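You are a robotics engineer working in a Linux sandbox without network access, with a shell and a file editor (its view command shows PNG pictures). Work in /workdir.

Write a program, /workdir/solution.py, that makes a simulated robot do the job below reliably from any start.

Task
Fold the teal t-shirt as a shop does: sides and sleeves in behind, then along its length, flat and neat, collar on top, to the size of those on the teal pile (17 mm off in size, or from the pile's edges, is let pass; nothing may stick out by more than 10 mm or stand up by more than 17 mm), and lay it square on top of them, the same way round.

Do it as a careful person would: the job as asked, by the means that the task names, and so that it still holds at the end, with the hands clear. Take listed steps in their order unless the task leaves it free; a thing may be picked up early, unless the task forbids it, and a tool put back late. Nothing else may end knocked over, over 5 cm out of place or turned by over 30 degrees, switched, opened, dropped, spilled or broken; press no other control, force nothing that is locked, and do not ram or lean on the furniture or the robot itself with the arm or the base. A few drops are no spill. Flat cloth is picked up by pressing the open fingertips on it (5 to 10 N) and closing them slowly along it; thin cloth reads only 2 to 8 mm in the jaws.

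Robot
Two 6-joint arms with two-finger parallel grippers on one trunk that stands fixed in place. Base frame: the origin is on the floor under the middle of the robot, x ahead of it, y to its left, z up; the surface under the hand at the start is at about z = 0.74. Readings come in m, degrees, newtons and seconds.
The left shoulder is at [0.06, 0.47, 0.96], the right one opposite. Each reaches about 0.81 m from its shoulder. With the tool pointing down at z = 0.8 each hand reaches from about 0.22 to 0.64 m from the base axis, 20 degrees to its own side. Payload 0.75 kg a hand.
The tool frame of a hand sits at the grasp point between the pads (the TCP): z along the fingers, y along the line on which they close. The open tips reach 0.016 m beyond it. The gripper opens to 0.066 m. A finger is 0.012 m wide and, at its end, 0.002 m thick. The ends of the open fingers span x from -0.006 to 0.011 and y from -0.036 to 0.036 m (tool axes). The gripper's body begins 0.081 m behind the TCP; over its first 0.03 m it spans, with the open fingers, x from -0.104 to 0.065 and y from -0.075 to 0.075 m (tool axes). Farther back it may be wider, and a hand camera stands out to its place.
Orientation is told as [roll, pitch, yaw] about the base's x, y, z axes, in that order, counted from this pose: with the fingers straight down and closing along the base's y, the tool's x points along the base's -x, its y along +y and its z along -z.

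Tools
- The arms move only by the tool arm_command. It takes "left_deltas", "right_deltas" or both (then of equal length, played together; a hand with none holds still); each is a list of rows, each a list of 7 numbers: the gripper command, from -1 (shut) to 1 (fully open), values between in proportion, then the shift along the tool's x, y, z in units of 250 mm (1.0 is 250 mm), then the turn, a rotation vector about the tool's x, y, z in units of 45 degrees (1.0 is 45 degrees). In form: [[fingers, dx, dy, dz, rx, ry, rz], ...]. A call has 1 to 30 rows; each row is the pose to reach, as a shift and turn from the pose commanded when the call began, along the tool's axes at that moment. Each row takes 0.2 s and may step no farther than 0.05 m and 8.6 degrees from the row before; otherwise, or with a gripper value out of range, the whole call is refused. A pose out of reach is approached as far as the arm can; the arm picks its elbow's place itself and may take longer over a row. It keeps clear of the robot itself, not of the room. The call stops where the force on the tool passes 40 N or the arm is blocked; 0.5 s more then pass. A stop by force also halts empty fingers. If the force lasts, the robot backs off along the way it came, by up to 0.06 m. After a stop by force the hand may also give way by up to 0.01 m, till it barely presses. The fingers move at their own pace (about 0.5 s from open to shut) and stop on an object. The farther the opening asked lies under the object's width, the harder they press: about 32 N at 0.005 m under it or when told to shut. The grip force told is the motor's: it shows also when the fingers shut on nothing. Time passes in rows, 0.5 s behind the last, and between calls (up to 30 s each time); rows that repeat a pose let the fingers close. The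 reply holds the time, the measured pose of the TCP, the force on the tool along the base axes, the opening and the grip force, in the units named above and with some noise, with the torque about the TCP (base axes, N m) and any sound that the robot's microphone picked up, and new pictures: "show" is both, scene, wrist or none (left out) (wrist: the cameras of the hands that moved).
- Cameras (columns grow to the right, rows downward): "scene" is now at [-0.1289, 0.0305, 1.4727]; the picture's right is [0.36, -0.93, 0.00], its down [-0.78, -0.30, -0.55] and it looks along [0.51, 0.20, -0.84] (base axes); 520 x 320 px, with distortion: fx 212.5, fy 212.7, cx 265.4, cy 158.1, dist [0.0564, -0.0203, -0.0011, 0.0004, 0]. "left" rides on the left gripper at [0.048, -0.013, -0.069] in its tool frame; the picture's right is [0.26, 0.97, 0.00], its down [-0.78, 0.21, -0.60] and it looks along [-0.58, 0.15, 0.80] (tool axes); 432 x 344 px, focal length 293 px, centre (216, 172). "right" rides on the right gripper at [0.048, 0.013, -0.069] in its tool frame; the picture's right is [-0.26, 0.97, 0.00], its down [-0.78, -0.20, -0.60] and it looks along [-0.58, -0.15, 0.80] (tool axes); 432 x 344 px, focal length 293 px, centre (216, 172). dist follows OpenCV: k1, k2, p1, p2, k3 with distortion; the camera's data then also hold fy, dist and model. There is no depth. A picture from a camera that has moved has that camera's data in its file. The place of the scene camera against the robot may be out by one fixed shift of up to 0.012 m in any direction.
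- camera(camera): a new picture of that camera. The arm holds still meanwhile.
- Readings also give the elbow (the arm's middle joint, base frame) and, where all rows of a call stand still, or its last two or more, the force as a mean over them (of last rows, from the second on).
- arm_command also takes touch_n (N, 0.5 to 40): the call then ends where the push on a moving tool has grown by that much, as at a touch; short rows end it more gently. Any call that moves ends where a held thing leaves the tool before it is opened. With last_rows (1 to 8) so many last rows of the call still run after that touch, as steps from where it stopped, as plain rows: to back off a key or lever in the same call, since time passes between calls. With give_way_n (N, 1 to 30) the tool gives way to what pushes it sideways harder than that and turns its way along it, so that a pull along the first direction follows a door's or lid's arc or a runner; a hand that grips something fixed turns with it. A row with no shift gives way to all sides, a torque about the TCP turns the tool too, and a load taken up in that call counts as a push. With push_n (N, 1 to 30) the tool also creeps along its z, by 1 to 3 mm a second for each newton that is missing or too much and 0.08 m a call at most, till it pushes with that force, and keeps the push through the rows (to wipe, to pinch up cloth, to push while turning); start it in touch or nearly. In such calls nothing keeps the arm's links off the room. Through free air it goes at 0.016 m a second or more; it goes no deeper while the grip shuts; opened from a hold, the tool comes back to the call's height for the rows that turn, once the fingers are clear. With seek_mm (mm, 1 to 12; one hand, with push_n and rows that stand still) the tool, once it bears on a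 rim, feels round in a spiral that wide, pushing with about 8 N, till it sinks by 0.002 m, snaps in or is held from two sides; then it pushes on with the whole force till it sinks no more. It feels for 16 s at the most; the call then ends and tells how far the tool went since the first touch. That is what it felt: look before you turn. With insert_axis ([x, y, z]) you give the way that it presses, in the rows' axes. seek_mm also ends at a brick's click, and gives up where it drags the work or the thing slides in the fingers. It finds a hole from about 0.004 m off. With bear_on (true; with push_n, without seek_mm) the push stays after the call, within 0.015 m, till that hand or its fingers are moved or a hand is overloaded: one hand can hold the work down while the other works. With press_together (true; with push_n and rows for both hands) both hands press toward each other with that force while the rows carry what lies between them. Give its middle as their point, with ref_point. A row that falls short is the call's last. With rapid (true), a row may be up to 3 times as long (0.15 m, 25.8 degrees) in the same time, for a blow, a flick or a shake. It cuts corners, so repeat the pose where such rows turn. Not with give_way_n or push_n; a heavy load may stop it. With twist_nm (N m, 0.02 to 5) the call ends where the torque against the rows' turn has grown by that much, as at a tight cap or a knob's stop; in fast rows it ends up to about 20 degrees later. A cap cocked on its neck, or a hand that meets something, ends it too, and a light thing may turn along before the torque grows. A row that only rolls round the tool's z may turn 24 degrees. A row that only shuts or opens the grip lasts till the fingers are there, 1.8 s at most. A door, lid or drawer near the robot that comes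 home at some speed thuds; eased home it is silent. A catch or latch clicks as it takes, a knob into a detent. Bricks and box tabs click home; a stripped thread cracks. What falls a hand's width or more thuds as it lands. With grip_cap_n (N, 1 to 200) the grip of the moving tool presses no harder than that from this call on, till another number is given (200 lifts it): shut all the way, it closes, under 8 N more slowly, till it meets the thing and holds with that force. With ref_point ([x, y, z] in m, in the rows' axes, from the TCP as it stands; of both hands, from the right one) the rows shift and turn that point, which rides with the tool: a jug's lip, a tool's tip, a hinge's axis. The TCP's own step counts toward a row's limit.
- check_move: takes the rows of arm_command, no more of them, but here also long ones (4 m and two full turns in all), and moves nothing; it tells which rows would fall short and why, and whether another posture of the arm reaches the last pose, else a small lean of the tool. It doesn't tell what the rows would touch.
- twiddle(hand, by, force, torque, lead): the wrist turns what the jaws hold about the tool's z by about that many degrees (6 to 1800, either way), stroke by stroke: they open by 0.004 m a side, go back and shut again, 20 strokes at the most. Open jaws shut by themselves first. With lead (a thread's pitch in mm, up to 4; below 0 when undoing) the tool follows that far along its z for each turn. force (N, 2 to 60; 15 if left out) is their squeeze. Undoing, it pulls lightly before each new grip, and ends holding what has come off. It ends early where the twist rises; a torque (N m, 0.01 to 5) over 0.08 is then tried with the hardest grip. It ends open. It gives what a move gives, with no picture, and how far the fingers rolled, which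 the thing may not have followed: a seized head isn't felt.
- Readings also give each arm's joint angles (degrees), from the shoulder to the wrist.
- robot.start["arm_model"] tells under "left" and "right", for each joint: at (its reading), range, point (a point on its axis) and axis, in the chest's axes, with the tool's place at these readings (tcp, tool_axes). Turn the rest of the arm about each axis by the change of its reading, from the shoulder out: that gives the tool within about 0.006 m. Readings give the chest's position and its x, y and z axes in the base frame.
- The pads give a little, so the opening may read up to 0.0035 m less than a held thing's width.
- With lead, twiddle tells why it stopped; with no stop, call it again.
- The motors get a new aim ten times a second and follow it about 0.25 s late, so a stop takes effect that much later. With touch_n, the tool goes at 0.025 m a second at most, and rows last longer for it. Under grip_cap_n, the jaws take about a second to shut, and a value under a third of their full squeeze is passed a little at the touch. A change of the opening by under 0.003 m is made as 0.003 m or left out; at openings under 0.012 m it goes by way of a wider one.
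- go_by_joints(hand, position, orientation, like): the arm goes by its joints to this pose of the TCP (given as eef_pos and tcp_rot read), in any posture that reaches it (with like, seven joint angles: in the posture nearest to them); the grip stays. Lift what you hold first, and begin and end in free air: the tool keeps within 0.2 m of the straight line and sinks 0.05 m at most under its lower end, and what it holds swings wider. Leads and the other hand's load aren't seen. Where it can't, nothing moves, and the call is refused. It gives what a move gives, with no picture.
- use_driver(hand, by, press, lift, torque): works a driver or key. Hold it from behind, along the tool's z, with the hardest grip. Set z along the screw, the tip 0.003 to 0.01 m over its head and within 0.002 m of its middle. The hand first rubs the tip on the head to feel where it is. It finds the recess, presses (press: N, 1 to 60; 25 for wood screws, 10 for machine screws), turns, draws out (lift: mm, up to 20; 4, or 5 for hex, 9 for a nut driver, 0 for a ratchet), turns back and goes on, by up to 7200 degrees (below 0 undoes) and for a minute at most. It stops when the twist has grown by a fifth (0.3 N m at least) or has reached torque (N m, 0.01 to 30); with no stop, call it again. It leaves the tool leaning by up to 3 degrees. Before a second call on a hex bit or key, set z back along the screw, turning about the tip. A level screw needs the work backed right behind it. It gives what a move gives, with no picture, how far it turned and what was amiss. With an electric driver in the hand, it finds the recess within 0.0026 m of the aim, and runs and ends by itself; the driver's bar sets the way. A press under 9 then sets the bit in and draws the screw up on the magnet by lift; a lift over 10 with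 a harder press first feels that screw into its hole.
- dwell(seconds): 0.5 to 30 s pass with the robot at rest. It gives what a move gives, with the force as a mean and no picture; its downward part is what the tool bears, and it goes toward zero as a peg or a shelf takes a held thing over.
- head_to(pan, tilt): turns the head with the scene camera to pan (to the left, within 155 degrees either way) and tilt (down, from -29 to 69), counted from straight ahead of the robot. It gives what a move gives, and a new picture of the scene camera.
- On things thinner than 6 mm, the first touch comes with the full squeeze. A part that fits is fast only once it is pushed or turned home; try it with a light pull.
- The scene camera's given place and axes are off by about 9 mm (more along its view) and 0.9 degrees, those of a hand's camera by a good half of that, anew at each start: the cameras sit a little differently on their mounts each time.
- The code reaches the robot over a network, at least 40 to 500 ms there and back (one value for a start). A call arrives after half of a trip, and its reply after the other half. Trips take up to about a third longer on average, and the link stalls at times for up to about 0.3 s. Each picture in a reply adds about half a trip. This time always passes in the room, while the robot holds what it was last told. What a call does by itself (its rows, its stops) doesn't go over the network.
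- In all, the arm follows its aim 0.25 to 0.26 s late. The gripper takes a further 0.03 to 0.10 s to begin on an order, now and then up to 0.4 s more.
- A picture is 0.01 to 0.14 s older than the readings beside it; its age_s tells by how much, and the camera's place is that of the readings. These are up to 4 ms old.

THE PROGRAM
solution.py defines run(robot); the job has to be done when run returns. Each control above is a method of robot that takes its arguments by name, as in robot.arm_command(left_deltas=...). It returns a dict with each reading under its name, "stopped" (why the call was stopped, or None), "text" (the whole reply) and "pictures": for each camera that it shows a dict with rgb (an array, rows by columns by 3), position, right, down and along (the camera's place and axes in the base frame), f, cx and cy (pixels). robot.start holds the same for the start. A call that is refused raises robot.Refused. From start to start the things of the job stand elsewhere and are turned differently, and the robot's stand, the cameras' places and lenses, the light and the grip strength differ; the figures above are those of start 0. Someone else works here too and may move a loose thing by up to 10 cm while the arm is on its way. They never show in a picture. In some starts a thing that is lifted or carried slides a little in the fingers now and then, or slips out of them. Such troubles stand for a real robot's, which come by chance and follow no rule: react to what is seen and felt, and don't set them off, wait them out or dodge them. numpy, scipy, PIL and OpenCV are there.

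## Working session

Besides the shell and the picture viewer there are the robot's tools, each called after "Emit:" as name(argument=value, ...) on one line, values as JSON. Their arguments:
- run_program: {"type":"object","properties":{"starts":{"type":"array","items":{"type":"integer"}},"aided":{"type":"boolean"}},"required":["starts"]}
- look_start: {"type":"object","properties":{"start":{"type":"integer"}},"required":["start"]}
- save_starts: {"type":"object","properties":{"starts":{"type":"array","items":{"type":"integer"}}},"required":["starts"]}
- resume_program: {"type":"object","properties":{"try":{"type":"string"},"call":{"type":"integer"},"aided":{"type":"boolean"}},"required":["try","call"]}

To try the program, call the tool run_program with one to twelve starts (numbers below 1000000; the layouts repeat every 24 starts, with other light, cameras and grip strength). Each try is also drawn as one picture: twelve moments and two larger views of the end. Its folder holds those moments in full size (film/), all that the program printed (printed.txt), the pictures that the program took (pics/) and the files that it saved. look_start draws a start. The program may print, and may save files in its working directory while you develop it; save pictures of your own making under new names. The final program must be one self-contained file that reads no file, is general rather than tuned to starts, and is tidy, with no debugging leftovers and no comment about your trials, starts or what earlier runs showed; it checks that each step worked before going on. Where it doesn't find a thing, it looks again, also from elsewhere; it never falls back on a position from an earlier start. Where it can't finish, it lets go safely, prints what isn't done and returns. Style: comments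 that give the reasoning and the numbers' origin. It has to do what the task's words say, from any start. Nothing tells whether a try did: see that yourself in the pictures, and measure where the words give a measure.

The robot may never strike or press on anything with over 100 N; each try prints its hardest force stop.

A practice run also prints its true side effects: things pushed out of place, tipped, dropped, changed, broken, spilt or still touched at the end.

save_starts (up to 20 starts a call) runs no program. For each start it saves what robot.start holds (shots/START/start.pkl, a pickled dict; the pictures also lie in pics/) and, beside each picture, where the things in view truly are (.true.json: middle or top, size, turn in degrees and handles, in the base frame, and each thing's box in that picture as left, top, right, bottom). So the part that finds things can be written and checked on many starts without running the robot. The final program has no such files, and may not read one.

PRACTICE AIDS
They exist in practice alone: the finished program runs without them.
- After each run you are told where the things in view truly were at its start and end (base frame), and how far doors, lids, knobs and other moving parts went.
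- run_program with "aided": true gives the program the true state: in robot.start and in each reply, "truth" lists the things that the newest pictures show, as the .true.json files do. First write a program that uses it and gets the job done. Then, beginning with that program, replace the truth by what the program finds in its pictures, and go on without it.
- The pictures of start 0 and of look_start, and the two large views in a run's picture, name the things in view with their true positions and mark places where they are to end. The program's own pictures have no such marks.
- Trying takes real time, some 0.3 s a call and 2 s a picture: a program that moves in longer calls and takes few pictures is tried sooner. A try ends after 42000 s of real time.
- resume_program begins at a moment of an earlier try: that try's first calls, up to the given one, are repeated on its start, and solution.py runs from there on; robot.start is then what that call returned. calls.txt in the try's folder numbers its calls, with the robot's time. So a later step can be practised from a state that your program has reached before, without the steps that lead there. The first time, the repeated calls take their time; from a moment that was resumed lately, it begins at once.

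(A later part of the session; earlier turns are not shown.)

```bash
cd /workdir && sed -n 1,340p src/c_job.py
```

```text
# ---------------------------------------------------------------- the job

PILE_WIDTH, PILE_LENGTH, PILE_HEIGHT = 0.189, 0.229, 0.062
HALF_BODY, SHIRT_LENGTH = 0.1625, 0.44
RIGHT_CAMERA = np.array([0.048, 0.013, -0.069])
RIGHT_CAMERA_AXES = np.array([[-0.26, 0.97, 0.0], [-0.78, -0.2, -0.6], [-0.58, -0.15, 0.8]])

# A corner to pinch: where the scene camera sees it, the direction in which it is the outermost bit,
# the way from it to the middle of the grip, the direction of the outer finger, how the hand stands,
# the height of its outline, the most that the jaws may read, and whether it is a rounded right angle.
Corner = namedtuple('Corner', 'place outward inset outer yaw pitch roll opening height thickest shape',
                    defaults=[0.0, 0.0, 0.04, 0.004, 0.02, 'pointed'])


class Frame(namedtuple('Frame', 'origin along')):
    """A level frame; `across` points to the left of `along`."""

    @property
    def across(self):
        return left_of(self.along)

    def at(self, along, across):
        return self.origin + along * self.along + across * self.across

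    def of(self, points):
        return (np.asarray(points)[..., :2] - self.origin) @ np.column_stack([self.along, self.across])

    def turn_to(self, other):
        return wrap(heading(other.along) - heading(self.along))

    def near(self, other, distance, degrees):
        return np.linalg.norm(self.origin - other.origin) < distance and abs(self.turn_to(other)) < degrees

    def moved(self, along, across=0.0, turn=0.0):
        return Frame(self.at(along, across), direction(heading(self.along) + turn))

    def rim(self, outline, side, places):
        """How far the outline reaches to the left (side 1) or right (side -1) at these places along the frame."""
        along, across = self.of(outline).T
        return np.array([np.max(side * across[np.abs(along - place) < 0.005], initial=0.0) for place in places])

    def toward(self, other, share):
        return Frame(self.origin + (other.origin - self.origin) * share,
                     direction(heading(self.along) + self.turn_to(other) * share))


# Side by side where both hands reach them: the folded shirt before it is turned over, and the pile.
STAGE = Frame(np.array([0.36, 0.1]), direction(-15))
BENCH = Frame(np.array([0.375, -0.19]), direction(0))


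def print_frame(hills):
    """The frame of a folded shirt, toward its collar, by its print.

    On the pile's shirts the hills lie 50 mm behind the middle. They taper toward the collar, and
    their long axis is 1.9 degrees off the shirt's width.
    """
    middle = hills.mean(0)
    up = np.linalg.svd(hills - middle, full_matrices=False)[2][1]
    along = direction(heading(up * np.sign(np.sum(((hills - middle) @ up) ** 3))) + 1.9)
    return Frame(middle + 0.05 * along, along)


def pile_corners(pile, margin=0.0):
    return np.array([pile.at(a * (PILE_LENGTH / 2 + margin), b * (PILE_WIDTH / 2 + margin)) for a in (-1, 1) for b in (-1, 1)])


class Job:
    def __init__(self, robot):
        self.robot = robot
        self.arms = Arms(robot)
        self.correction = {camera: np.zeros(6) for camera in ('scene', *HANDS)}
        self.pile = self.home = None
        self.laid = None        # once the shirt lies on the pile: the pile's frame within that of the shirt's print
        self.way = []           # the stations through which the cloth was carried since it was pinched

    # ---- looking

    def view(self, camera):
        return View(self.arms.reading['pictures'][camera], self.correction[camera])

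    def look_down(self, frame, height):
        """The right hand's view from 0.37 m straight above, with the frame's length between the open fingers."""
        aimed = np.column_stack([np.append(frame.along, 0), np.append(-frame.across, 0), -UP])
        axes = aimed @ Rotation.from_matrix(RIGHT_CAMERA_AXES).as_matrix()
        station = {'right': Pose(over(frame.origin, height + 0.37) - axes @ (RIGHT_CAMERA - TIP * UP), axes, OPEN)}
        self.arms.move(station, station)
        self.arms.move(self.against_trail(station), show='wrist')
        return self.view('right')

    def stand_back(self, *before, hands=HANDS):
        """Takes the hands up and aside, where they hide neither the shirt nor the pile."""
        aside = {h: Pose(np.array([0.3, 0.45 * SIDE[h], 1.12]), pitched(-20 * SIDE[h], 25), OPEN) for h in hands}
        if self.arms.move(*before, aside, show='scene'):
            return
        for hand in hands:
            self.arms.free(hand, aside[hand])
        self.arms.move(aside, show='scene')

    def shirt(self, height=0.005):
        """The shirt's outline in the newest scene picture."""
        pile = np.array([over(corner, z) for corner in pile_corners(self.pile, 0.02) for z in (0, PILE_HEIGHT)])
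        patches = self.view('scene').patches(grid_round((0.56, -0.2), (0.36, 0.65), 0.002), height, pile)
        if not patches or area(patches[0]) < 0.008:
            raise Trouble('the shirt is not in view')
        return patches[0]

    def calibrate(self):
        """Finds how the cameras sit, by showing them the shut fingertips at places all over the table."""
        self.stand_back()
        self.arms.reading = self.robot.head_to(pan=-15, tilt=47)
        empty = self.view('scene')
        tips, pixels, close_ups = [], [], {hand: [] for hand in HANDS}
        for places in (((0.27, 0.22), (0.27, -0.15)), ((0.42, 0.2), (0.45, -0.2)), ((0.58, 0.15), (0.6, -0.2)),
                       ((0.55, 0.03), (0.66, -0.42)), ((0.27, 0.05), (0.6, -0.6))):
            station = {h: reaching(h, over(place, 0.12), pitched(-70 * SIDE[h], 30), gap=0.0)
                       for h, place in zip(HANDS, places)}
            self.arms.move(station, station, show='both')
            for hand in HANDS:
                close_ups[hand].append(self.arms.reading['pictures'][hand])
                pixel = fingertip_pixel(self.view('scene'), empty, self.arms.pose(hand))
                if pixel is not None:
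                    tips.append(visible_tip(self.arms.pose(hand)))
                    pixels.append(pixel)
        if tips:
            self.correction['scene'] = scene_correction(empty.picture, np.array(tips), np.array(pixels))
        for hand in HANDS:
            self.correction[hand] = wrist_correction(close_ups[hand], self.arms.pose(hand))
        self.stand_back()

    def folded(self, height, near=None):
        """The frame of the folded shirt nearest to a place, or else of the one that is best centred on its print."""
        view = self.view('scene')
        found = [(print_frame(hills), outline.mean(0) if near is None else near)
                 for outline in view.patches(grid_round((0.5, -0.2), (0.36, 0.65), 0.002), height) if area(outline) > 0.015
                 for hills in white_hills(view, outline, height)]
        found = [(np.linalg.norm(frame.origin - place), frame) for frame, place in found]
        if not found or min(found)[0] > 0.15:
            raise Trouble('no folded shirt with its print on top is in view')
        return min(found)[1]

    def find_pile(self, near=None):
        if self.laid is None:
            self.pile = self.folded(PILE_HEIGHT - 0.003, near)
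        else:
            top = self.folded(PILE_HEIGHT + 0.018, near)
            self.pile = Frame(top.at(*self.laid.origin), direction(heading(top.along) + heading(self.laid.along)))

    # ---- gripping

    @staticmethod
    def grip_axes(hand, corner, place, extra_roll):
        return leaned(level(hand, over(place, 0.002), corner.yaw, abs(corner.pitch)), corner.outer, corner.roll + extra_roll)

    def corner_close_up(self, hand, corner):
        """The corner as the hand's own camera sees it, or None."""
        window = 0.05 if corner.shape == 'rounded' else 0.035
        patches = self.view(hand).patches(grid_round(corner.place, 0.07, 0.001), corner.height)
        if corner.shape == 'rounded':
            inside = tuple(corner.place - 0.03 * corner.outward)
            patches = sorted(patches, key=lambda p: cv2.pointPolygonTest(p.astype(np.float32), inside, True))[-1:]
        near = [p[np.linalg.norm(p - corner.place, axis=1) < window] for p in patches]
        if not any(len(p) for p in near):
            return None
        near = np.concatenate(near)
        if corner.shape == 'rounded':
            sides = [direction(heading(corner.outward) + turn) for turn in (-45, 45)]
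            found = sum((near @ side).max() * side for side in sides)
        else:
            # A rolled-up cuff ends bluntly: take the middle of that end.
            found = farthest(near, corner.outward, 0.008 if corner.shape == 'rolled' else 0.002)
        return found if np.linalg.norm(found - corner.place) < window - 0.004 else None

    def pinch(self, corners, hover=0.035, via=()):
        """Pinches corners off the table, {hand: Corner}, and tells where they lay; a hand that misses aims anew."""
        arms = self.arms
        corners, places = dict(corners), {}
        self.way = []
        for attempt, extra_roll in enumerate((0, 4, -3, 7)):
            def above(height, gap):
                return {h: Pose(over(c.place + c.inset, height), self.grip_axes(h, c, c.place + c.inset, extra_roll), gap)
                        for h, c in corners.items()}
            if not arms.move(*([*via, above(hover + 0.04, OPEN)] if attempt == 0 else []), above(hover + 0.007, OPEN), show='wrist'):
                raise Trouble('a corner cannot be reached')
            for hand, corner in corners.items():
                found = self.corner_close_up(hand, corner)
                if found is None:
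                    raise Trouble('a corner is not where it was seen')
                corners[hand] = corner._replace(place=found)
            # The soft joints trail their aim by millimetres: take that out on the way down, twice.
            for height in (0.024, 0.011):
                station = {}
                for hand, corner in corners.items():
                    aim = over(corner.place + corner.inset, height) - 0.9 * (arms.tip(hand) - arms.aim[hand].tip)
                    axes = self.grip_axes(hand, corner, aim[:2], extra_roll)
                    # Pressing goes on along the fingers, by about 8 mm.
                    station[hand] = Pose(aim - np.append(0.008 * axes[:2, 2], 0), axes, corner.opening)
                arms.move(station, show='wrist' if height < 0.02 else 'none')
            # Press, then close along the table; a hair's shift in each row keeps it to its 0.2 s.
            closing = [{h: Pose(p.tip + 0.0006 * (i % 2 == 0) * p.axes[:, 0], p.axes, share * p.gap) for h, p in station.items()}
                       for i, share in enumerate((0.6, 0.2, 0, 0, 0))]
            arms.move(*[station] * 5, *closing, push_n=min(6 + attempt, 8), show='both')
            places.update({hand: corner.place for hand, corner in corners.items()})
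            for hand, corner in list(corners.items()):
                if not arms.holds(hand):
                    corners[hand] = corner._replace(inset=corner.inset - 0.003 * corner.outer)
                elif arms.reading[hand + '_finger_gap'] > corner.thickest and attempt < 2:
                    corners[hand] = corner._replace(inset=corner.inset + 0.004 * corner.outer)
                else:
                    del corners[hand]
            if not corners:
                return places
            # Opening wide on the table would drag the cloth along.
            arms.move(*({h: Pose(arms.aim[h].tip + rise * UP, arms.aim[h].axes, 0.013) for h in corners} for rise in (0.01, 0.04)))
        raise Trouble('the cloth does not come into the fingers')

    def carry(self, *stations, **options):
        """Moves with cloth in the hands and checks that it is still there."""
        self.way += [{h: self.arms.aim[h] for h in stations[0]}, *stations]
        done = self.arms.move(*stations, **options)
        if not all(self.arms.holds(hand) for hand in stations[0]):
            raise Trouble('the cloth slipped out of the fingers')
        if not done:
            raise Trouble('a move was cut short')

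    def against_trail(self, station):
        """The station, aimed beyond by as much as the soft joints now trail their aim."""
        return {h: reaching(h, p.tip - 0.9 * (self.arms.tip(h) - self.arms.aim[h].tip), p.axes, gap=p.gap)
                for h, p in station.items()}

    def let_go(self, **sweeps):
        """Opens a little, brushes each hand's pinched end flat by its sweep, and stands back."""
        self.way = []
        held = dict(self.arms.aim)
        self.stand_back(*({h: reaching(h, p.tip + np.append(sweeps.get(h, np.zeros(2)) * share + [0, aside * SIDE[h]], rise), p.axes, gap=gap)
                           for h, p in held.items()}
                          for share, rise, aside, gap in ((0, 0.001, 0, 0.012), (0.5, 0.002, 0, 0.025), (1, 0.004, 0, None),
                                                          (1, 0.07, 0, None), (1, 0.14, 0.06, None))))

    def put_down(self):
        """After a mishap: takes what is still held back the way it came, and lets go."""
        if self.way and any(self.arms.holds(hand) for hand in HANDS):
            reached = np.argmin([sum(np.linalg.norm(p.tip - self.arms.tip(h)) for h, p in station.items()) for station in self.way])
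            self.arms.move(*({h: reaching(h, p.tip + 0.02 * UP, p.axes) for h, p in station.items()}
                             for station in self.way[reached::-1]), step=0.035)
        self.let_go()

    def attempt(self, step, tries=3):
        """Does a step; after a mishap it puts the cloth down and begins the step again with a new look."""
        for left in reversed(range(tries)):
            try:
                return step()
            except Trouble as trouble:
                say('MISHAP', step.__name__, trouble)
                self.put_down()
                if not left:
                    raise

    # ---- the steps

    def spread(self, ways=(140, -100)):
        """Lifts the heap by its outermost bits, shakes it out and draws it onto the table."""
        heap = self.shirt(0.01)
        corners = {}
        for hand, outward in zip(HANDS, map(direction, ways)):
            place = farthest(heap, outward)
            inward = unit(heap.mean(0) - place)
            yaw = bearing(hand, place)
            corners[hand] = Corner(place, outward, 0.018 * inward, -inward, yaw, pitch=14, opening=0.055)
        self.pinch(corners, hover=0.06)

        def apart(x, half, height, pitch, yaw=50, y=0.0, turn=0):
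            return {h: reaching(h, over((x, y) + SIDE[h] * half * direction(90 + turn), height),
                                pitched(turn - SIDE[h] * yaw, pitch)) for h in HANDS}
        off = {h: Pose(self.arms.tip(h) + [0, 0.01 * SIDE[h], 0.09], self.arms.aim[h].axes) for h in HANDS}
        self.carry(off, apart(0.458, 0.18, 0.42, 50), apart(0.458, 0.216, 0.42, 50))
        shakes = [apart(0.458, 0.206, 0.5, 50), apart(0.458, 0.186, 0.36, 50)] * 2
        self.carry(*shakes, apart(0.458, 0.206, 0.42, 50), apart(0.458, 0.216, 0.42, 50), step=0.149, turn=25, rapid=True)
        self.carry(apart(0.635, 0.214, 0.33, 58, 35, 0.012, -12), apart(0.4, 0.218, 0.055, 20, 50, 0.063, -12),
                   apart(0.325, 0.219, 0.017, 15, 50, 0.08, -12))
        self.let_go()

    def pinch_open_side(self):
        """Takes the right cuff and hem corner of the shirt that lies spread, hem away from the robot."""
        outline = self.shirt()
        hem_left, hem_right = farthest(outline, direction(28)), farthest(outline, direction(-52))
        if abs(np.linalg.norm(hem_left - hem_right) - 2 * HALF_BODY) > 0.03:
            raise Trouble('the shirt did not come open')
        leftward = unit(hem_left - hem_right)
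        ahead = -left_of(leftward)
        outward = unit(farthest(outline, -leftward) - (hem_right - 0.22 * ahead + 0.05 * leftward))
        cuff = farthest(outline, outward)
        self.pinch({'left': Corner(cuff, outward, -0.003 * outward, outward, bearing('left', cuff), pitch=14, roll=7,
                                   opening=0.034, height=0.008, thickest=0.0045, shape='rolled'),
                    'right': Corner(hem_right, unit(ahead - leftward), 0.007 * leftward - 0.014 * ahead, -leftward, 20)},
                   via=[{'left': reaching('left', over((0.30, 0.0), 0.16), pitched(-60), 15),
                         'right': reaching('right', over((0.52, -0.2), 0.16), pitched(25), 15)}])
        self.carry({h: Pose(self.arms.tip(h) + 0.055 * UP, self.arms.aim[h].axes) for h in HANDS},
                   {'left': reaching('left', over((0.31, 0.03), 0.24), pitched(-66), 25),
                    'right': reaching('right', over((0.56, -0.14), 0.18), pitched(0), 25)}, step=0.045)

    def lay_crosswise(self):
        """Hangs the shirt by one side's cuff and hem corner and draws it across the table."""
        def hanging(x, height, lean=0, hem_ahead=0.0, hem_lower=0.083, twist=0, span=P['span']):
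            half = math.sqrt(span ** 2 - hem_lower ** 2) / 2
            return {'left': reaching('left', over((x, 0.01 + half), height), pitched(twist - 75), lean),
                    'right': reaching('right', over((x + hem_ahead, 0.01 - half), height - hem_lower), pitched(-60), lean)}
        self.carry(hanging(0.46, 0.40, 25, 0.03), hanging(0.50, 0.52, 45), step=0.045)
        # A twist of the cuff lets the shoulders swing open where they still lie over the back.
        self.carry(hanging(0.50, 0.52, 45, twist=80), hanging(0.50, 0.52, 45), show='scene')
        self.carry(hanging(0.69, 0.51, 60), hanging(0.69, 0.47, 60), step=0.04)
        self.carry(hanging(0.48, 0.33, 25, 0.015, 0.08, span=P['span2']), hanging(0.25, 0.19, 0, 0.025, 0.072, span=0.32), step=0.04, show='scene')

    def fold_near_side(self):
        """Lays the side that still hangs from the hands over onto the shirt's back."""
        middle = (self.arms.tip('left') + self.arms.tip('right'))[:2] / 2
        point, normal = edge(self.shirt(), np.array([1.0, 0.0]), middle + [0.22, -0.06], 0.08)
        frame = Frame(point - HALF_BODY * normal, -left_of(normal))
        along = frame.of(middle)[0]
        fold, hem_fold, cuff, hem = P['nfold'], P['nhem'], 0.225, 0.142

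        def sides(at_cuff, at_hem):
            return {'left': reaching('left', over(frame.at(along - 0.1575, at_cuff[0]), at_cuff[1]), pitched(-90)),
                    'right': reaching('right', over(frame.at(along + 0.1575, at_hem[0]), at_hem[1]), pitched(-80))}
        self.carry(sides((-fold - 0.02, cuff - fold), (-hem_fold - 0.005, hem - hem_fold + 0.005)),
                   sides((-fold + 0.04, 0.8 * (cuff - fold)), (-hem_fold + 0.015, hem - hem_fold)),
                   sides((cuff - 2 * fold, 0.016), (hem - 2 * hem_fold, 0.014)), step=0.03, show='both')
        self.let_go(left=0.012 * frame.across, right=0.012 * frame.across)

    def press(self, stations, push, step):
        """Presses the fingertips on the shirt and slides them through the stations; the table is slippery."""
        def raised(station):
            return {h: reaching(h, p.tip + 0.09 * UP, p.axes, gap=p.gap) for h, p in station.items()}
        done = (self.arms.move(raised(stations[0]), stations[0])
                and self.arms.move(*[stations[0]] * 9, *stations[1:], stations[-1], step=step, push_n=push, show='both'))
        self.stand_back(raised({h: self.arms.aim[h] for h in stations[0]}), hands=tuple(stations[0]))
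        return done

    def body_frame(self, outline):
```

```bash
cd /workdir && sed -n 340,660p src/c_job.py
```

```text
    def body_frame(self, outline):
        """The frame of the crosswise shirt, from its far side seam, with the origin at the collar; and its length."""
        hem = farthest(outline, direction(-45))
        point, normal = edge(outline, np.array([1.0, 0.0]), hem + [0, 0.11], 0.09)
        frame = Frame(point - HALF_BODY * normal, -left_of(normal))
        ends = frame.of(outline)[:, 0]
        return Frame(frame.at(ends.min(), 0), frame.along), np.ptp(ends)

    def smooth(self):
        """Pulls out the pleat that hanging leaves at the armpit, and brings the far sleeve within reach."""
        frame, length = self.body_frame(self.shirt())
        goal = Frame(np.array([0.37, 0.36]), direction(-90))

        def pressed(frame, length):
            return {'left': Pose(over(frame.at(0.055, 0.01), 0.014), pitched(-50), 0.0),
                    'right': Pose(over(frame.at(length - 0.06, 0.01), 0.014), pitched(50), 0.0)}
        self.press([pressed(frame, length), pressed(goal, SHIRT_LENGTH + P['pull'])], 6, 0.015)

    def half_folded(self):
        """Whether the shirt lies flat on its face, with a straight fold near the robot and the far sleeve out."""
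        outline = self.shirt()
        frame, length = self.body_frame(outline)
        cuff = frame.of(farthest(outline, unit(frame.across - 0.35 * frame.along)))
        fold = frame.rim(outline, -1, np.arange(0.06, 0.41, 0.02))
        say('HALF', length, cuff, np.round(1000 * fold[::2]), printed_area(self.view('scene'), outline, 0.005))
        return (abs(length - SHIRT_LENGTH) < 0.02 and np.linalg.norm(cuff - (0.105, 0.245)) < 0.035
                and 0.055 < fold.min() and fold.max() < 0.11 and printed_area(self.view('scene'), outline, 0.005) < 0.001)

    def fold_first_side(self):
        """Gets from the heap to a shirt that lies crosswise on its face with its near side folded in.

        A shirt that comes to lie badly is hung up anew by its far side, which also turns it over.
        """
        lying = 'heap'
        for _ in range(8):
            try:
                if lying == 'heap':
                    self.attempt(self.spread)
                    self.attempt(self.pinch_open_side, 2)
                else:
                    self.attempt(lambda: self.pinch(self.far_corners()))
                    self.carry({h: reaching(h, self.arms.tip(h) + [-0.03, 0, 0.12], self.arms.aim[h].axes) for h in HANDS})
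                lying = 'heap'
                self.lay_crosswise()
                self.fold_near_side()
                self.smooth()
                lying = 'crosswise'
                if self.half_folded():
                    return
            except Trouble as trouble:
                say('MISHAP', trouble)
                lying = 'heap'
                self.put_down()
        raise Trouble('the shirt does not come to lie flat')

    def near_fold_frame(self):
        outline = self.shirt()
        middle = (outline.min(0) + outline.max(0)) / 2
        point, normal = edge(outline, np.array([-1.0, 0.0]), middle, 0.18)
        return outline, Frame(point - normal * PILE_WIDTH / 2, left_of(normal))

    def far_corners(self):
        outline, frame = self.near_fold_frame()
        along, across = frame.along, frame.across
        to_cuff, to_hem = unit(across - 0.35 * along), unit(across + along)
        hem_part = outline[frame.of(outline)[:, 0] > 0.1]
        return {'left': Corner(farthest(outline, to_cuff), to_cuff, -0.006 * to_cuff, to_cuff, heading(along) + 20, roll=3,
                               opening=0.034, thickest=0.0045),
                'right': Corner(farthest(hem_part, to_hem), to_hem, -0.007 * across - 0.014 * along, across, heading(along), roll=2)}

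    def fold_far_side(self):
        """Folds the far side and its sleeve in, so that a strip as wide as the pile is left."""
        self.pinch(self.far_corners())
        _, frame = self.near_fold_frame()
        along, across, yaw = frame.along, frame.across, heading(frame.along)
        (cuff_along, cuff), (hem_along, hem) = (frame.of(self.arms.tip(hand)) for hand in HANDS)
        # The strip tapers a little, so that its hem half will lie hidden under its collar half.
        cuff_end, hem_fold = 2 * P['fold'] - cuff, P['hemfold']
        hem_end = 2 * hem_fold - hem

        def sides(at_cuff, at_hem, twist, lean):
            return {'left': reaching('left', over(frame.at(cuff_along, at_cuff[0]), at_cuff[1]),
                                     leaned(pitched(yaw + twist), -across, lean)),
                    'right': reaching('right', over(frame.at(hem_along, at_hem[0]), at_hem[1]), leaned(pitched(yaw + lean / 2), -across, lean))}
        self.carry(sides((cuff - 0.04, 0.055), (hem - 0.012, 0.035), 15, 0), sides((hem_fold, 0.11), (hem_fold + 0.005, 0.072), 0, 0),
                   sides((cuff_end + 0.06, 0.08), (hem_end + 0.025, 0.058), -5, 8), step=0.035)
        self.carry(self.against_trail(sides((cuff_end, 0.022), (hem_end, 0.015), -6, 16)), step=0.03, show='both')
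        self.let_go(left=-P['fsweep'] * unit(across + 0.3 * along), right=-0.02 * across)

    def rectangle(self, along, reach, height=0.006):
        """The folded shirt's frame, length and width; along is roughly its long direction."""
        outline = self.shirt(height)
        middle = outline.mean(0)
        (left, left_normal), (right, right_normal) = (edge(outline, side * left_of(along), middle, reach) for side in (1, -1))
        frame = Frame((left + right) / 2, -left_of(unit(left_normal - right_normal)))
        ends = frame.of(outline)[:, 0]
        return (Frame(frame.at((ends.min() + ends.max()) / 2, 0), frame.along), np.ptp(ends),
                (left - right) @ frame.across)

    def fold_length(self):
        """Lays the hem half over the sleeves, so that they stay in when the shirt is turned over."""
        outline = self.shirt()
        frame, length, width = self.rectangle(direction(-90), 0.17)
        # The left hand reaches only the near corner, and only aslant; pitched, it also clears the right one.
        yaw = {hand: heading(frame.along) + 90 - 35 * SIDE[hand] for hand in HANDS}
        corners = {}
        for hand, pitch in zip(HANDS, (26, 0)):
            aside = -SIDE[hand] * frame.across
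            corners[hand] = Corner(farthest(outline, unit(frame.along + aside)), unit(frame.along + aside),
                                   -P['bite'] * frame.along - P['lat'] * aside, direction(yaw[hand] - 90), yaw[hand], pitch, roll=P['hemroll'])
        places = self.pinch(corners, via=[{h: Pose(over(c.place + [0, 0.1 * SIDE[h]], 0.16), pitched(c.yaw, c.pitch)) for h, c in corners.items()}])
        left, right = (frame.of(self.arms.tip(hand)) for hand in HANDS)
        start, (askew, half) = (left + right) / 2, (right - left) / 2
        bite = np.mean([frame.of(place)[0] for place in places.values()]) - start[0] + 0.019
        say('GRIPS', left, right, length, width, bite)

        def hem(frame, along, height, slope, lean):
            """The grip that is nearer the hem's edge leads in the cloth's own direction, or the strip would hang askew."""
            ahead, up = askew * direction(slope)
            return {h: reaching(h, over(frame.at(along - SIDE[h] * ahead, -SIDE[h] * (half + 0.003)), height - SIDE[h] * up),
                                leaned(pitched(yaw[h], pitch), -SIDE[h] * frame.along, turn))
                    for h, pitch, turn in zip(HANDS, (P['lpitch'], 0), lean)}
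        # The hands share too little room for the whole fold, so they first draw the strip toward them.
        frame = Frame(frame.at(*start), frame.along)
        self.carry(hem(frame, 0.02, 0.1, 50, (8, 0)), step=0.035)
        self.carry(self.against_trail(hem(frame, frame.origin[1] + P['back'], 0.225, 75, (18, 0))), step=0.035, show='both')
        outline = self.shirt()
        tips = frame.at(frame.of(outline)[:, 0].min(), 0)
        point, normal = edge(outline, -frame.across, tips + 0.1 * frame.along, 0.06)
        collar = Frame(point - normal * width / 2, left_of(normal))
        collar = Frame(collar.at(collar.of(outline)[:, 0].min(), 0), collar.along)
        along = collar.along
        say('COLLAR', short(collar), [collar.of(self.arms.tip(h)) for h in HANDS])
        self.carry(hem(collar, P['short'] + bite + 0.17, 0.22, 90, (12, 0)), hem(collar, P['short'] + bite + 0.05, 0.095, 120, (4, 0)), step=0.04, show='both')
        self.carry(self.against_trail(hem(collar, P['short'] + bite, 0.032, 170, (0, 0))), step=0.03, show='both')
        say('END', [collar.of(self.arms.tip(h)) for h in HANDS], [self.arms.tip(h)[2] for h in HANDS])
        self.let_go(left=-P['sweep'] * along, right=-P['sweep'] * along)

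    def slide(self, way, height, push, hands=HANDS, behind=0.0, skew=0, part=0.012):
        """Presses shut fingers on a thing and slides it through the frames of way.

        Two hands stand side by side, this far behind its middle and askew by this angle. They lean
        apart, so pressing brings their tips together; parting them by as much keeps cloth taut.
        """
        frames = [a.toward(b, share) for a, b in zip(way, way[1:]) for share in np.arange(0, 1, 0.2)] + [way[-1]]
        pair = len(hands) - 1
        stations = []
        for i, frame in enumerate(frames):
            yaw, half = heading(frame.along) + skew, 0.065 + part * min(1, i / 2)
            stations.append({h: reaching(h, over(frame.at(-behind, 0) + pair * SIDE[h] * half * direction(yaw + 90), height),
                                         pitched(yaw), 18 * pair, 0.0) for h in hands})
        return self.press(stations, push, 0.03)

    def make_room(self):
        """Slides the pile aside where it stands in the way of the hem."""
        overlap = pile_corners(self.pile)[:, 1].max() + 0.22
        if overlap > 0:
            goal = Frame(self.pile.origin - [0, overlap + 0.015], self.pile.along)
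            self.slide([self.pile, goal], PILE_HEIGHT + 0.012, 10, ('right',))
            self.find_pile(goal.origin)

    def packet(self, along):
        return self.rectangle(along, 0.08, 0.015)

    def stage(self):
        """Turns the folded shirt's collar end toward the robot; it lags the fingers by a twelfth of the turn."""
        shirt = self.packet(direction(-90))[0]
        for _ in range(3):
            lag = shirt.turn_to(STAGE) / 12
            self.slide([shirt, STAGE.moved(0, 0, lag)], 0.03, 4, skew=min(40, 6 * lag))
            shirt = self.packet(STAGE.along)[0]
            if shirt.near(STAGE, 0.03, 10):
                return
        raise Trouble('the folded shirt does not slide')

    def fetch_pile(self):
        """Slides the pile onto the bench: one hand brings it within reach of both, and both turn it."""
        for _ in range(4):
            if self.pile.origin[1] < BENCH.origin[1] - 0.03:
                way = [Frame(BENCH.origin + [0, aside], self.pile.along) for aside in (-0.1, 0.005) if BENCH.origin[1] + aside > self.pile.origin[1]]
                self.slide([self.pile, *way], PILE_HEIGHT + 0.012, 10, ('right',))
            else:
                # The soft arms take up about 7 degrees of a turn.
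                self.slide([self.pile, BENCH.moved(0, 0, np.clip(2 * self.pile.turn_to(BENCH), -7, 7))], PILE_HEIGHT + 0.02, 6, part=0.006)
            self.find_pile(BENCH.origin)
            if self.pile.near(BENCH, 0.02, 7):
                return
        raise Trouble('the pile does not slide')

    def turn_onto_pile(self):
        """Takes the folded shirt by both ends of its crease, lets it hang and lays it face up on the pile."""
        arms, pile = self.arms, self.pile
        shirt, length, _ = self.packet(STAGE.along)

        def holding(frame, along, half, height, lean=0):
            yaw = heading(frame.along)
            return {h: reaching(h, over(frame.at(along, half * SIDE[h]), height),
                                leaned(pitched(yaw + (90 - lean / 2) * SIDE[h], -14), -frame.along, lean)) for h in HANDS}

        def crease_ends(frame, along, height):
            outward = np.sign(along) * frame.along
            return {h: Corner(frame.at(along, 0.09 * SIDE[h]), unit(SIDE[h] * frame.across + outward),
                              -0.008 * outward - 0.02 * SIDE[h] * frame.across, outward, heading(frame.along) + 90 * SIDE[h],
                              pitch=-14, roll=4, opening=0.045, height=height, shape='rounded') for h in HANDS}
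        # The pile's corners are looked at from where the hands will let go, so the arms' own errors cancel.
        arms.move(holding(pile, -0.1, 0.12, 0.22), *[holding(pile, -0.1, 0.075, 0.125)] * 2, show='wrist')
        ends = [self.corner_close_up(hand, corner) for hand, corner in crease_ends(pile, -PILE_LENGTH / 2, 0.052).items()]
        if any(end is None for end in ends):
            raise Trouble('the pile is not where it was seen')
        goal = Frame((ends[0] + ends[1]) / 2, pile.along)
        say('GOAL', short(goal), short(Frame(pile.at(-PILE_LENGTH / 2, 0), pile.along)))
        self.pinch(crease_ends(shirt, length / 2 - 0.008, 0.015), hover=0.075,
                   via=[holding(pile, -0.05, 0.075, 0.17), holding(shirt, 0.1, 0.075, 0.16)])
        left, right = (arms.tip(hand)[:2] for hand in HANDS)
        start, half = Frame((left + right) / 2, -left_of(unit(left - right))), np.linalg.norm(left - right) / 2

        def at(along, height, lean=0):
            return holding(goal, P['end'] + along, half + 0.002, PILE_HEIGHT + height, lean)
        self.carry(holding(start, 0, half, 0.08), holding(start, 0.01, half + 0.002, 0.3), at(P['out'], 0.255),
                   at(P['out'] - 0.015, 0.21, 4), at(0.16, 0.15, 8), at(0.06, 0.08, 12), step=0.045, show='both')
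        tell(self, 'mid')
        self.carry(self.against_trail(at(0, 0.024, P['lean'])), step=0.025, show='both')
        tell(self, 'down')
        self.let_go(left=-0.02 * goal.along, right=-0.02 * goal.along)
        tell(self, 'laid')

    def note_laid(self):
        top = self.folded(PILE_HEIGHT + 0.018, self.pile.origin)
        self.laid = Frame(top.of(self.pile.origin), direction(top.turn_to(self.pile)))

    def from_above(self, height):
        """The right hand's view of the pile from straight above, and the teal outline in it."""
        view = self.look_down(self.pile.moved(0, 0, -90), PILE_HEIGHT)
        self.stand_back(hands=('right',))
        # The print may cut the outline into pieces.
        pieces = [p for p in view.patches(grid_round(self.pile.origin, 0.18, 0.001), height)
                  if np.all(np.abs(self.pile.of(p.mean(0))) < (0.14, 0.11))]
        if not pieces:
            raise Trouble('the pile is not where it was seen')
        return view, np.concatenate(pieces)

    def sight_pile(self):
        """The frame of the pile's top shirt in the view from above."""
        view, outline = self.from_above(PILE_HEIGHT - 0.003)
        prints = white_hills(view, outline, PILE_HEIGHT - 0.003)
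        if not prints:
            raise Trouble('the pile is not where it was seen')
        return print_frame(prints[0])

    def overhang(self, sight):
        """How far the shirt sticks out beyond the pile, and the shift and turn that would centre it."""
        along, across = sight.of(self.from_above(PILE_HEIGHT + 0.018)[1]).T
        front, rear = ((half.min() + half.max()) / 2 for half in (across[along > 0], across[along < -0.05]))
        out = np.array([-along.min(), along.max(), across.max(), -across.min()]) - np.repeat([PILE_LENGTH / 2, PILE_WIDTH / 2], 2)
        say('OVERHANG', np.round(1000 * out), np.round(1000 * np.array([front, rear])))
        return out.max(), (-(along.min() + along.max()) / 2, -(0.6 * front + 0.4 * rear), math.degrees((rear - front) / 0.14))

    def nudge(self):
        def station(clear, height):
            return {h: reaching(h, over(self.pile.at(0.03, SIDE[h] * (PILE_WIDTH / 2 + clear)), height),
                                pitched(heading(self.pile.along) - 90 * SIDE[h], 21), gap=OPEN) for h in HANDS}
        self.arms.move(station(0.05, 0.17), station(0.05, 0.045), station(0.03, 0.045))
        self.arms.move(self.against_trail(station(0.012, 0.034)), step=0.015)
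        self.arms.move(*[self.against_trail(station(-0.006, 0.034))] * 2, step=0.01, show='both')
        self.stand_back(station(0.03, 0.045), station(0.04, 0.17))

    def shove(self, hand, goal):
        """Pushes the pile's lowest shirt toward goal with both open fingertips; False if no side can be reached.

        Pressing on top would slide the folded shirt off; pushed from below, it rides along.
        """
        pile = self.pile
        way = goal.origin - pile.origin
        side = max((-90, 0, 90), key=lambda side: way @ direction(heading(pile.toward(goal, 0.5).along) + side))
        depth, breadth = (PILE_WIDTH / 2, PILE_LENGTH / 2) if side else (PILE_LENGTH / 2, PILE_WIDTH / 2)
        ahead = way @ direction(heading(pile.toward(goal, 0.5).along) + side)
        if ahead < 0.008:
            return False
        # It follows the fingers up to 25 degrees askew and round a bend of 0.13 m radius.
        stroke = min(ahead, 0.25)
        turn = np.clip(pile.turn_to(goal) * stroke / ahead, *np.degrees([-stroke / 0.13, stroke / 0.13]))
        push = Frame(pile.origin, direction(heading(pile.along) + side + turn / 2))
        skew = np.clip(push.of(goal.origin)[1] / ahead, -0.47, 0.47)
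        end = Frame(push.at(stroke, skew * stroke), direction(heading(pile.along) + turn))
        # The line of the push has to pass the middle by the bend's curvature times (0.1 m) squared.
        offset = np.clip(-depth * skew - 0.01 * math.radians(turn) / stroke, 0.045 - breadth, breadth - 0.045)

        def station(share, clear=0.0, height=P['shoveh']):
            frame = pile.toward(end, share)
            yaw = heading(frame.along) + side
            return {hand: Pose(over(Frame(frame.origin, direction(yaw)).at(-depth - clear, offset), height), pitched(yaw, 24), OPEN)}
        for pose in (station(0, 0.04)[hand], station(1)[hand]):
            if (slack(hand, pose.tip, pose.axes) < -0.015 or abs(twist(hand, pose)) > 165
                    or np.linalg.norm((pose.tip - SHOULDER[hand])[:2]) < 0.235):
                say('NO WAY', side, pose.tip, slack(hand, pose.tip, pose.axes), twist(hand, pose))
                return False
        done = self.arms.move(*({hand: reaching(hand, *station(0, clear, height)[hand][:2])} for clear, height in ((0.04, 0.15), (0.04, 0.04), (0.02, 0.04))))
        # The fingertips have to stay between the table and the lowest shirt's top, so the sag is taken out every 3 cm.
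        # Friction holds a sinking arm up only until it moves on, so the allowance for sag shrinks slowly.
        sag = 0.0
        for target in (station(0, 0.012), *map(station, np.linspace(0, 1, 2 + int(stroke / 0.03)))):
            trail = self.arms.aim[hand].tip - self.arms.tip(hand)
            sag = max(trail[2], sag - 0.003)
            done = done and self.arms.move({hand: reaching(hand, target[hand].tip + np.append(0.9 * trail[:2], sag), target[hand].axes)},
                                           step=0.02, turn=5)
        last = self.arms.aim[hand]
        back = np.append(-0.03 * direction(heading(end.along) + side), 0.005)
        self.stand_back(*({hand: last._replace(tip=last.tip + back + rise * UP)} for rise in (0, 0.15)), hands=(hand,))
        self.find_pile(end.origin)
        say('SHOVE', side, short(end), short(self.pile))
        return done

    def return_pile(self):
        """Pushes the pile back to its place."""
        for _ in range(6):
            if np.linalg.norm(self.home.origin - self.pile.origin) < 0.012 or not self.shove('right', self.home):
                break
        if np.linalg.norm(self.home.origin - self.pile.origin) > 0.04 or abs(self.pile.turn_to(self.home)) > 25:
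            raise Trouble('the pile is not back in its place')
```

```bash
cd /workdir && cat src/z_dev.py && cat exp/p3.py && cat exp/r1.py && ls tools exp runs | head -300 | tr '\n' ' '
```

```text
# ======================= development harness (not part of the final program)
import inspect, pickle, time, os
LOGF = open('log.txt', 'w')
def say(*a): print(*[np.round(x, 4).tolist() if isinstance(x, np.ndarray) else x for x in a], file=LOGF, flush=True)
def things(r):
    t = r.get('truth'); return (t['things'] if isinstance(t, dict) else t) or []
def true_shirt(r):
    t = [x for x in things(r) if x['name'] == 'teal t-shirt']; return t[0] if t else None
def variant(batch):
    for k in range(100):
        try: os.close(os.open(f'/tmp/variant_{batch}_{k}', os.O_CREAT | os.O_EXCL)); return k
        except FileExistsError: pass
class Tap:
    def __init__(s, robot):
        s.r = robot; s.start = robot.start; s.Refused = robot.Refused; s.t0 = time.time(); s.log = [('start', dict(robot.start), None)]; s.notes = []
    def __getattr__(s, name):
        def call(**kw):
            f = inspect.currentframe().f_back; names = []; arms = None
            while f and f.f_code.co_name not in ('run', 'core_run'):
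                if f.f_code.co_name == 'move': arms = f.f_locals.get('self'); rows = f.f_locals['rows']; last = f.f_locals['last']
                elif not f.f_code.co_name.startswith(('<', 'wrapped')): names.append(f.f_code.co_name)
                f = f.f_back
            r = getattr(s.r, name)(**kw)
            hs = [h for h in HANDS if h + '_deltas' in kw]
            tag = '.'.join(names[::-1]) + ('!' if 'push_n' in kw else '') + ' ' + ('both' if len(hs) == 2 else hs[0] if hs else name)
            s.log.append((tag, dict(r), {h: tuple(rows[h][last]) for h in hs} if arms else None))
            say(f"[{len(s.log)-1}] {tag} t={r.get('time_s')} real={time.time()-s.t0:.0f}", r.get('stopped') or '', [l for l in r['text'].split('\n') if 'reach' in l or 'sound' in l] or '')
            for h in hs:
                R = tool_axes(r[h + '_tcp_rot']); tip = np.array(r[h + '_eef_pos']) + TIP * R[:, 2]
                m = min(slack(h, p.tip, p.axes) for p in rows[h][1:])
                say('    ', h, 'tip', tip, r[h + '_tcp_rot'], 'err', np.round(1000 * (tip - rows[h][last].tip)).astype(int), 'F', r[h + '_contact_force'], 'gap', r[h + '_finger_gap'], f'!!slack {m:.3f}' if m < -0.002 else '', f"!!j7 {r[h+'_joint angles'][6]}" if abs(r[h+'_joint angles'][6])>168 else '')
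            t = true_shirt(r)
            if t: say('     shirt', t['own_corners'], t['neck'], t['top_z'])
            return r
        return call
    def save(s): pickle.dump(s.log, open('log.pkl', 'wb'))

import glob
def resumed(robot,run):
    for d in glob.glob(f'/workdir/runs/{run}_start*'):
        if f"t={robot.start['time_s']} " not in open(d+'/log.txt').read(): continue
        for i,(t,r,c) in enumerate(pickle.load(open(d+'/log.pkl','rb'))):
            if r['time_s']==robot.start['time_s'] and np.allclose(r['left_eef_pos'],robot.start['left_eef_pos'],atol=0.0006) and np.allclose(r['right_eef_pos'],robot.start['right_eef_pos'],atol=0.0006):
                j=Job(robot); j.correction,p=pickle.load(open(d+'/state.pkl','rb')); j.pile=Frame(*p)
                pickle.dump((j.correction,tuple(j.pile)),open('state.pkl','wb'))
                if c: j.arms.aim.update({h:Pose(*p) for h,p in c.items()})
                j.arms.reading=r
                return j,int(d.split('start')[-1]),t
def tell(j,tag=''):
    r=j.arms.reading; T=true_shirt(r); p=[x for x in things(r) if x['name'].startswith('fold') and x['centre'][2]>0.785]
    if T and p:
        f=Frame(np.array(p[0]['centre'][:2]),direction(p[0]['yaw']+90)); c=np.array(T['corners'])
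        say('TELL',tag,p[0]['centre'],p[0]['yaw'],np.round(1000*np.c_[f.of(c),c[:,2]-0.802]).astype(int).tolist(),T['top_z'])
def slabs(j,tag):
    S=sorted([x for x in things(j.arms.reading) if x['name'].startswith('fold')],key=lambda x:-x['centre'][2])
    say('SLABS',tag,[(x['centre'][0],x['centre'][1],x['yaw']+90) for x in S])
def scan(j,place,height=0.02,back=True):
    axes = pitched(bearing('right', place) - 150, -37)
    camera = axes @ np.array([0.048, 0.013, -0.069 - TIP]); side=np.append(axes[:2,1],0)
    for k in (-1,1):
        st={'right': Pose(over(place, height + 0.33) - camera+0.04*k*side+0.03*np.append(unit(axes[:2,0]),0)*-1, axes, OPEN)}
        j.arms.move(st,st,st,show='wrist')
    if back: j.stand_back()
def _spy(name):
    f=getattr(Job,name)
    def wrapped(self,*a,**k):
        r=f(self,*a,**k); say('  >',name,*[x for x in a if isinstance(x,str)],*([a[1].place] if name=='corner_close_up' else []),'->',short(r)); return r
    setattr(Job,name,wrapped)
def short(r):
    if isinstance(r,Frame): return f"F({r.origin[0]:.3f},{r.origin[1]:.3f},{heading(r.along):.1f})"
    if isinstance(r,tuple): return ' '.join(short(x) for x in r)
    return str(np.round(r,4)) if isinstance(r,(float,np.ndarray)) else str(r)
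for n in ('corner_close_up','rectangle','body_frame','folded'): _spy(n)
def run(robot):
    t=Tap(robot)
    try: job(t)
    except Trouble as e: say('TROUBLE',e); print('TROUBLE',e)
    finally: t.save()
P=dict(span=0.285,span2=0.305,pull=0.025,nfold=0.08,nhem=0.088,fold=0.0725,hemfold=0.074,fsweep=0.03,bite=0.010,lat=0.014,lpitch=26,back=0.195,short=0.016,sweep=0.03,hemroll=7,end=0.013,out=0.225,lean=15,shoveh=0.011)
def first_side(j):
    j.attempt(j.spread); j.attempt(j.pinch_open_side,2); j.lay_crosswise(); j.fold_near_side(); j.smooth()
    say('HALFOK',j.half_folded())
def pats(j):
    f=j.pile
    def st(a,c,h): return {'right':reaching('right',over(f.at(a,c),PILE_HEIGHT+h),pitched(heading(f.along)),0,OPEN)}
    j.arms.move(st(0.03,0.04,0.1))
    for a,c in ((0.03,0.04),(0.03,-0.04),(-0.02,0),(-0.095,0.04),(-0.095,-0.04)):
        j.arms.move(st(a,c,0.06),st(a,c,0.008),st(a,c,0.008),step=0.035); z=j.arms.tip('right')[2]-0.802; F=j.arms.reading['right_contact_force']
        j.arms.move(st(a,c,0.07),st(a,c,0.07),step=0.04)
        say('PAT',a,c,round(1000*z),F,round(1000*(true_shirt(j.arms.reading)['top_z']-0.802)))
def job(robot):
    v=variant('p3'); j=Job(robot); say('variant',v,P)
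    j.calibrate(); j.find_pile(); j.home=j.pile
    pickle.dump((j.correction,tuple(j.pile)),open('state.pkl','wb'))
    j.make_room(); first_side(j); j.attempt(j.fold_far_side,2)
    j.look_down(Frame(np.array([0.37,0.12]),direction(0)),0.0); j.stand_back()
    j.attempt(j.fold_length,2); j.stage(); j.look_down(STAGE,0.02); j.stand_back()
    j.find_pile(j.pile.origin); j.fetch_pile(); slabs(j,'fetched'); sight=j.sight_pile(); say('SIGHT',short(sight))
    j.attempt(j.turn_onto_pile,1); slabs(j,'laid'); out,fix=j.overhang(sight)
    if v%2: j.nudge()
    else:
        say('FIX',fix); j.slide([j.pile,j.pile.moved(*fix)],PILE_HEIGHT+0.035,3,part=0.004)
    tell(j,'squared'); slabs(j,'squared'); j.overhang(sight)
    pats(j); j.overhang(sight); tell(j,'patted'); j.note_laid()
    j.return_pile(); slabs(j,'home'); tell(j,'end')
P=dict(span=0.285,span2=0.305,pull=0.025,nfold=0.08,nhem=0.088,fold=0.0725,hemfold=0.074,fsweep=0.03,bite=0.010,lat=0.014,lpitch=26,back=0.195,short=0.038,sweep=0.03,hemroll=7,end=0.013,out=0.225,lean=15,shoveh=0.011)
Q=dict(pitch=-15,slant=8,half=0.062,clear=0.008,opening=0.056,stack=0.014,cap=24,one=False,lean=20,sweep=0.03,push=7)
def own(j,tag,z0=0.74):
    T=true_shirt(j.arms.reading); c=np.array(T['corners'])[:,:2]; n=np.array(T['neck'][:2]); far=c[np.argsort(-np.linalg.norm(c-n,axis=1))[:2]]
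    f=Frame(n,unit(far.mean(0)-n))
    say('OWN',tag,*[f"{nm} {np.round(1000*np.r_[f.of(p),p[2]-z0]).astype(int)}" for nm,p in zip(('fhem','nhem','ncuff','fcuff'),T['own_corners'])],'neck',T['neck'],'top',round(1000*(T['top_z']-z0)),np.round(1000*f.of(c)).astype(int).tolist())
def flip(self,goal,base=0.0):
    arms=self.arms; hands=('right',) if Q['one'] else HANDS; half=0.0 if Q['one'] else Q['half']; pitch=0 if Q['one'] else Q['pitch']; slant=0 if Q['one'] else Q['slant']
    shirt,length,_=self.packet(STAGE.along)
    def holding(frame,along,half,height,lean,gap=None):
        return {h:reaching(h,over(frame.at(along,half*SIDE[h]),height),leaned(pitched(heading(frame.along)+(90-slant)*SIDE[h],pitch),direction(heading(frame.along)-slant*SIDE[h]),lean),gap=gap) for h in hands}
    end=shirt.moved(-length/2)
    arms.move(holding(end,0.03,half+0.05,0.2,0),holding(end,0.02,half+0.01,0.13,-10),holding(end,0.02,half+0.01,0.075,-15),show='wrist')
    rim={}
    for h in hands:
        pts=end.of(np.concatenate(self.view(h).patches(grid_round(end.at(0,half*SIDE[h]),0.06,0.001),0.005)))
        rim[h]=pts[np.abs(pts[:,1]-half*SIDE[h])<0.009,0].min()
    say('RIM',rim)
    off={h:np.zeros(3) for h in hands}
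    def roll(gap): return min(math.asin(min(1,Q['stack']/max(gap,1e-3))),math.radians(Q['cap']))
    reach=Q['opening']*math.cos(roll(Q['opening']))/2
    def pose(gap,height,wiggle=0):
        st={h:holding(end,rim[h]-Q['clear']+reach-0.002,half+wiggle,height+max(gap,0.007)*math.sin(roll(gap))/2,-math.degrees(roll(gap)),gap)[h] for h in hands}
        return {h:p._replace(tip=p.tip+off[h]) for h,p in st.items()}
    for z in (0.024,0.009):
        off={h:-0.9*(arms.tip(h)-arms.aim[h].tip) for h in hands}
        arms.move(pose(Q['opening'],z),show='wrist' if z<0.02 else 'none')
    arms.move(*[pose(Q['opening'],0.009)]*5,*[pose(Q['opening']*s,0.009,0.0006*(i%2==0)) for i,s in enumerate((0.8,0.62,0.46,0.3,0.15,0,0,0))],push_n=Q['push'],show='both')
    tips=[end.of(arms.tip(h)) for h in hands]; along=np.mean([t[0] for t in tips]); half=abs(tips[0][1]-tips[-1][1])/2+0.002*(half>0)
    self.way=[]
    self.carry(holding(end,along,half,0.07,-18),show='both'); own(self,'lifted')
    self.carry(holding(end,along+0.04,half,0.17,-10),holding(end,along+0.06,half,0.25,0),step=0.04,show='both'); own(self,'hang')
    def at(a,height,lean): return holding(goal,a,half,base+height,lean)
    self.carry(at(-0.15,0.25,0),at(-0.15,0.19,0),at(-0.08,0.15,5),at(0.02,0.085,12),step=0.04,show='both')
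    self.carry(self.against_trail(at(0.08,0.026,Q['lean'])),step=0.025,show='both'); own(self,'down')
    held=dict(arms.aim)
    self.stand_back(*({h:reaching(h,held[h].tip+np.append(goal.along*Q['sweep']*share,rise),held[h].axes,gap=gap) for h in hands}
        for share,rise,gap in ((0,0.001,0.016),(0.5,0.002,0.028),(1,0.004,None),(1,0.07,None),(1,0.14,None))))
    own(self,'laid',0.74+base)
def job(robot):
    global STAGE
    STAGE=Frame(np.array([0.47,0.04]),direction(0))
    j,s,t=resumed(robot,'065'); say('variant',s,P,Q)
    j.fold_length(); own(j,'length'); j.stage(); j.look_down(STAGE,0.02); j.stand_back(); own(j,'stage')
    goal=Frame(np.array([0.4,0.0]),direction(0))
    flip(j,goal); j.look_down(goal,0.02)
exp: c1.py c2.py e1.py e2.py e3.py e4.py e5.py e6.py e7.py e8.py e9.py f1.py f2.py f3.py f4.py g1.py g2.py h1.py h2.py h3.py h4.py k1.py k2.py k3.py lib0.py lib1.py lib2.py m1.py n1.py n2.py n3.py n4.py n5.py p1.py p2.py p3.py params.txt q1.py r1.py r2.py t1.py t2.py t3.py  runs: 002_start1 003_start0 004_start0 004_start1 004_start2 004_start3 004_start5 004_start6 005_start0 005_start1 005_start2 005_start3 005_start5 005_start6 005_start7 005_start8 006_start0 006_start1 006_start2 006_start9 007_start0 007_start1 007_start10 007_start11 007_start2 007_start3 007_start4 007_start5 007_start6 007_start7 007_start8 007_start9 008_start0 008_start1 008_start10 008_start11 008_start2 008_start3 008_start4 008_start5 008_start6 008_start7 008_start8 008_start9 009_start0 009_start1 009_start10 009_start11 009_start2 009_start3 009_start4 009_start5 009_start6 009_start7 009_start8 009_start9 010_start0 010_start1 010_start10 010_start11 010_start2 010_start3 010_start4 010_start5 010_start6 010_start7 010_start8 010_start9 011_start0 011_start1 011_start10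 011_start11 011_start2 011_start3 011_start4 011_start5 011_start6 011_start7 011_start8 011_start9 012_start2 013_start2 014_start2 015_start2 016_start2 017_start2 018_start2 019_start2 020_start2 021_start0 021_start1 021_start11 021_start14 021_start2 021_start3 021_start4 021_start5 021_start7 021_start8 022_start11 023_start0 023_start1 023_start11 023_start14 023_start2 023_start3 023_start4 023_start5 023_start6 023_start7 023_start8 023_start9 024_start0 024_start1 024_start10 024_start12 024_start13 024_start15 024_start2 024_start4 024_start6 024_start7 024_start8 024_start9 025_start7 026_start0 027_start12 028_start0 028_start1 028_start10 028_start12 028_start13 028_start15 028_start2 028_start4 028_start6 028_start7 028_start8 028_start9 029_start0 030_start0 031_start0 032_start0 033_start15 033_start2 033_start4 033_start5 033_start8 033_start9 034_start0 035_start0 036_start0 037_start0 038_start0 039_start0 040_start0 041_start0 042_start0 043_start0 043_start1 043_start10 043_start11 043_start12 043_start13 043_start2 043_start4 043_start6 043_start7 043_start8 043_start9 044_start0 044_start1 044_start10 044_start11 044_start12 044_start13 044_start2 044_start4 044_start6 044_start7 044_start8 044_start9 045_start4 046_start7 047_start4 048_start7 049_start4 050_start4 051_start4 052_start7 053_start7 054_start7 055_start7 056_start4 057_start7 058_start7 059_start7 060_start7 061_start7 062_start7 063_start7 064_start120 064_start121 064_start123 064_start125 064_start128 064_start131 064_start134 064_start135 064_start136 064_start137 064_start138 064_start139 065_start144 065_start145 065_start146 065_start147 065_start148 065_start149 065_start150 065_start151 065_start152 065_start153 065_start154 065_start155 066_start149 067_start149  tools: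 core.py crop.py cuffs.py dry.py dry2.py dry3.py dry4.py dry5.py dry6.py lg.sh miss.py mont.py pics.py pilefit.py pinches.py seq.py snaps.py stereo.py t1.py t2.py t3.py t4.py t5.py t6.py t7.py 
```

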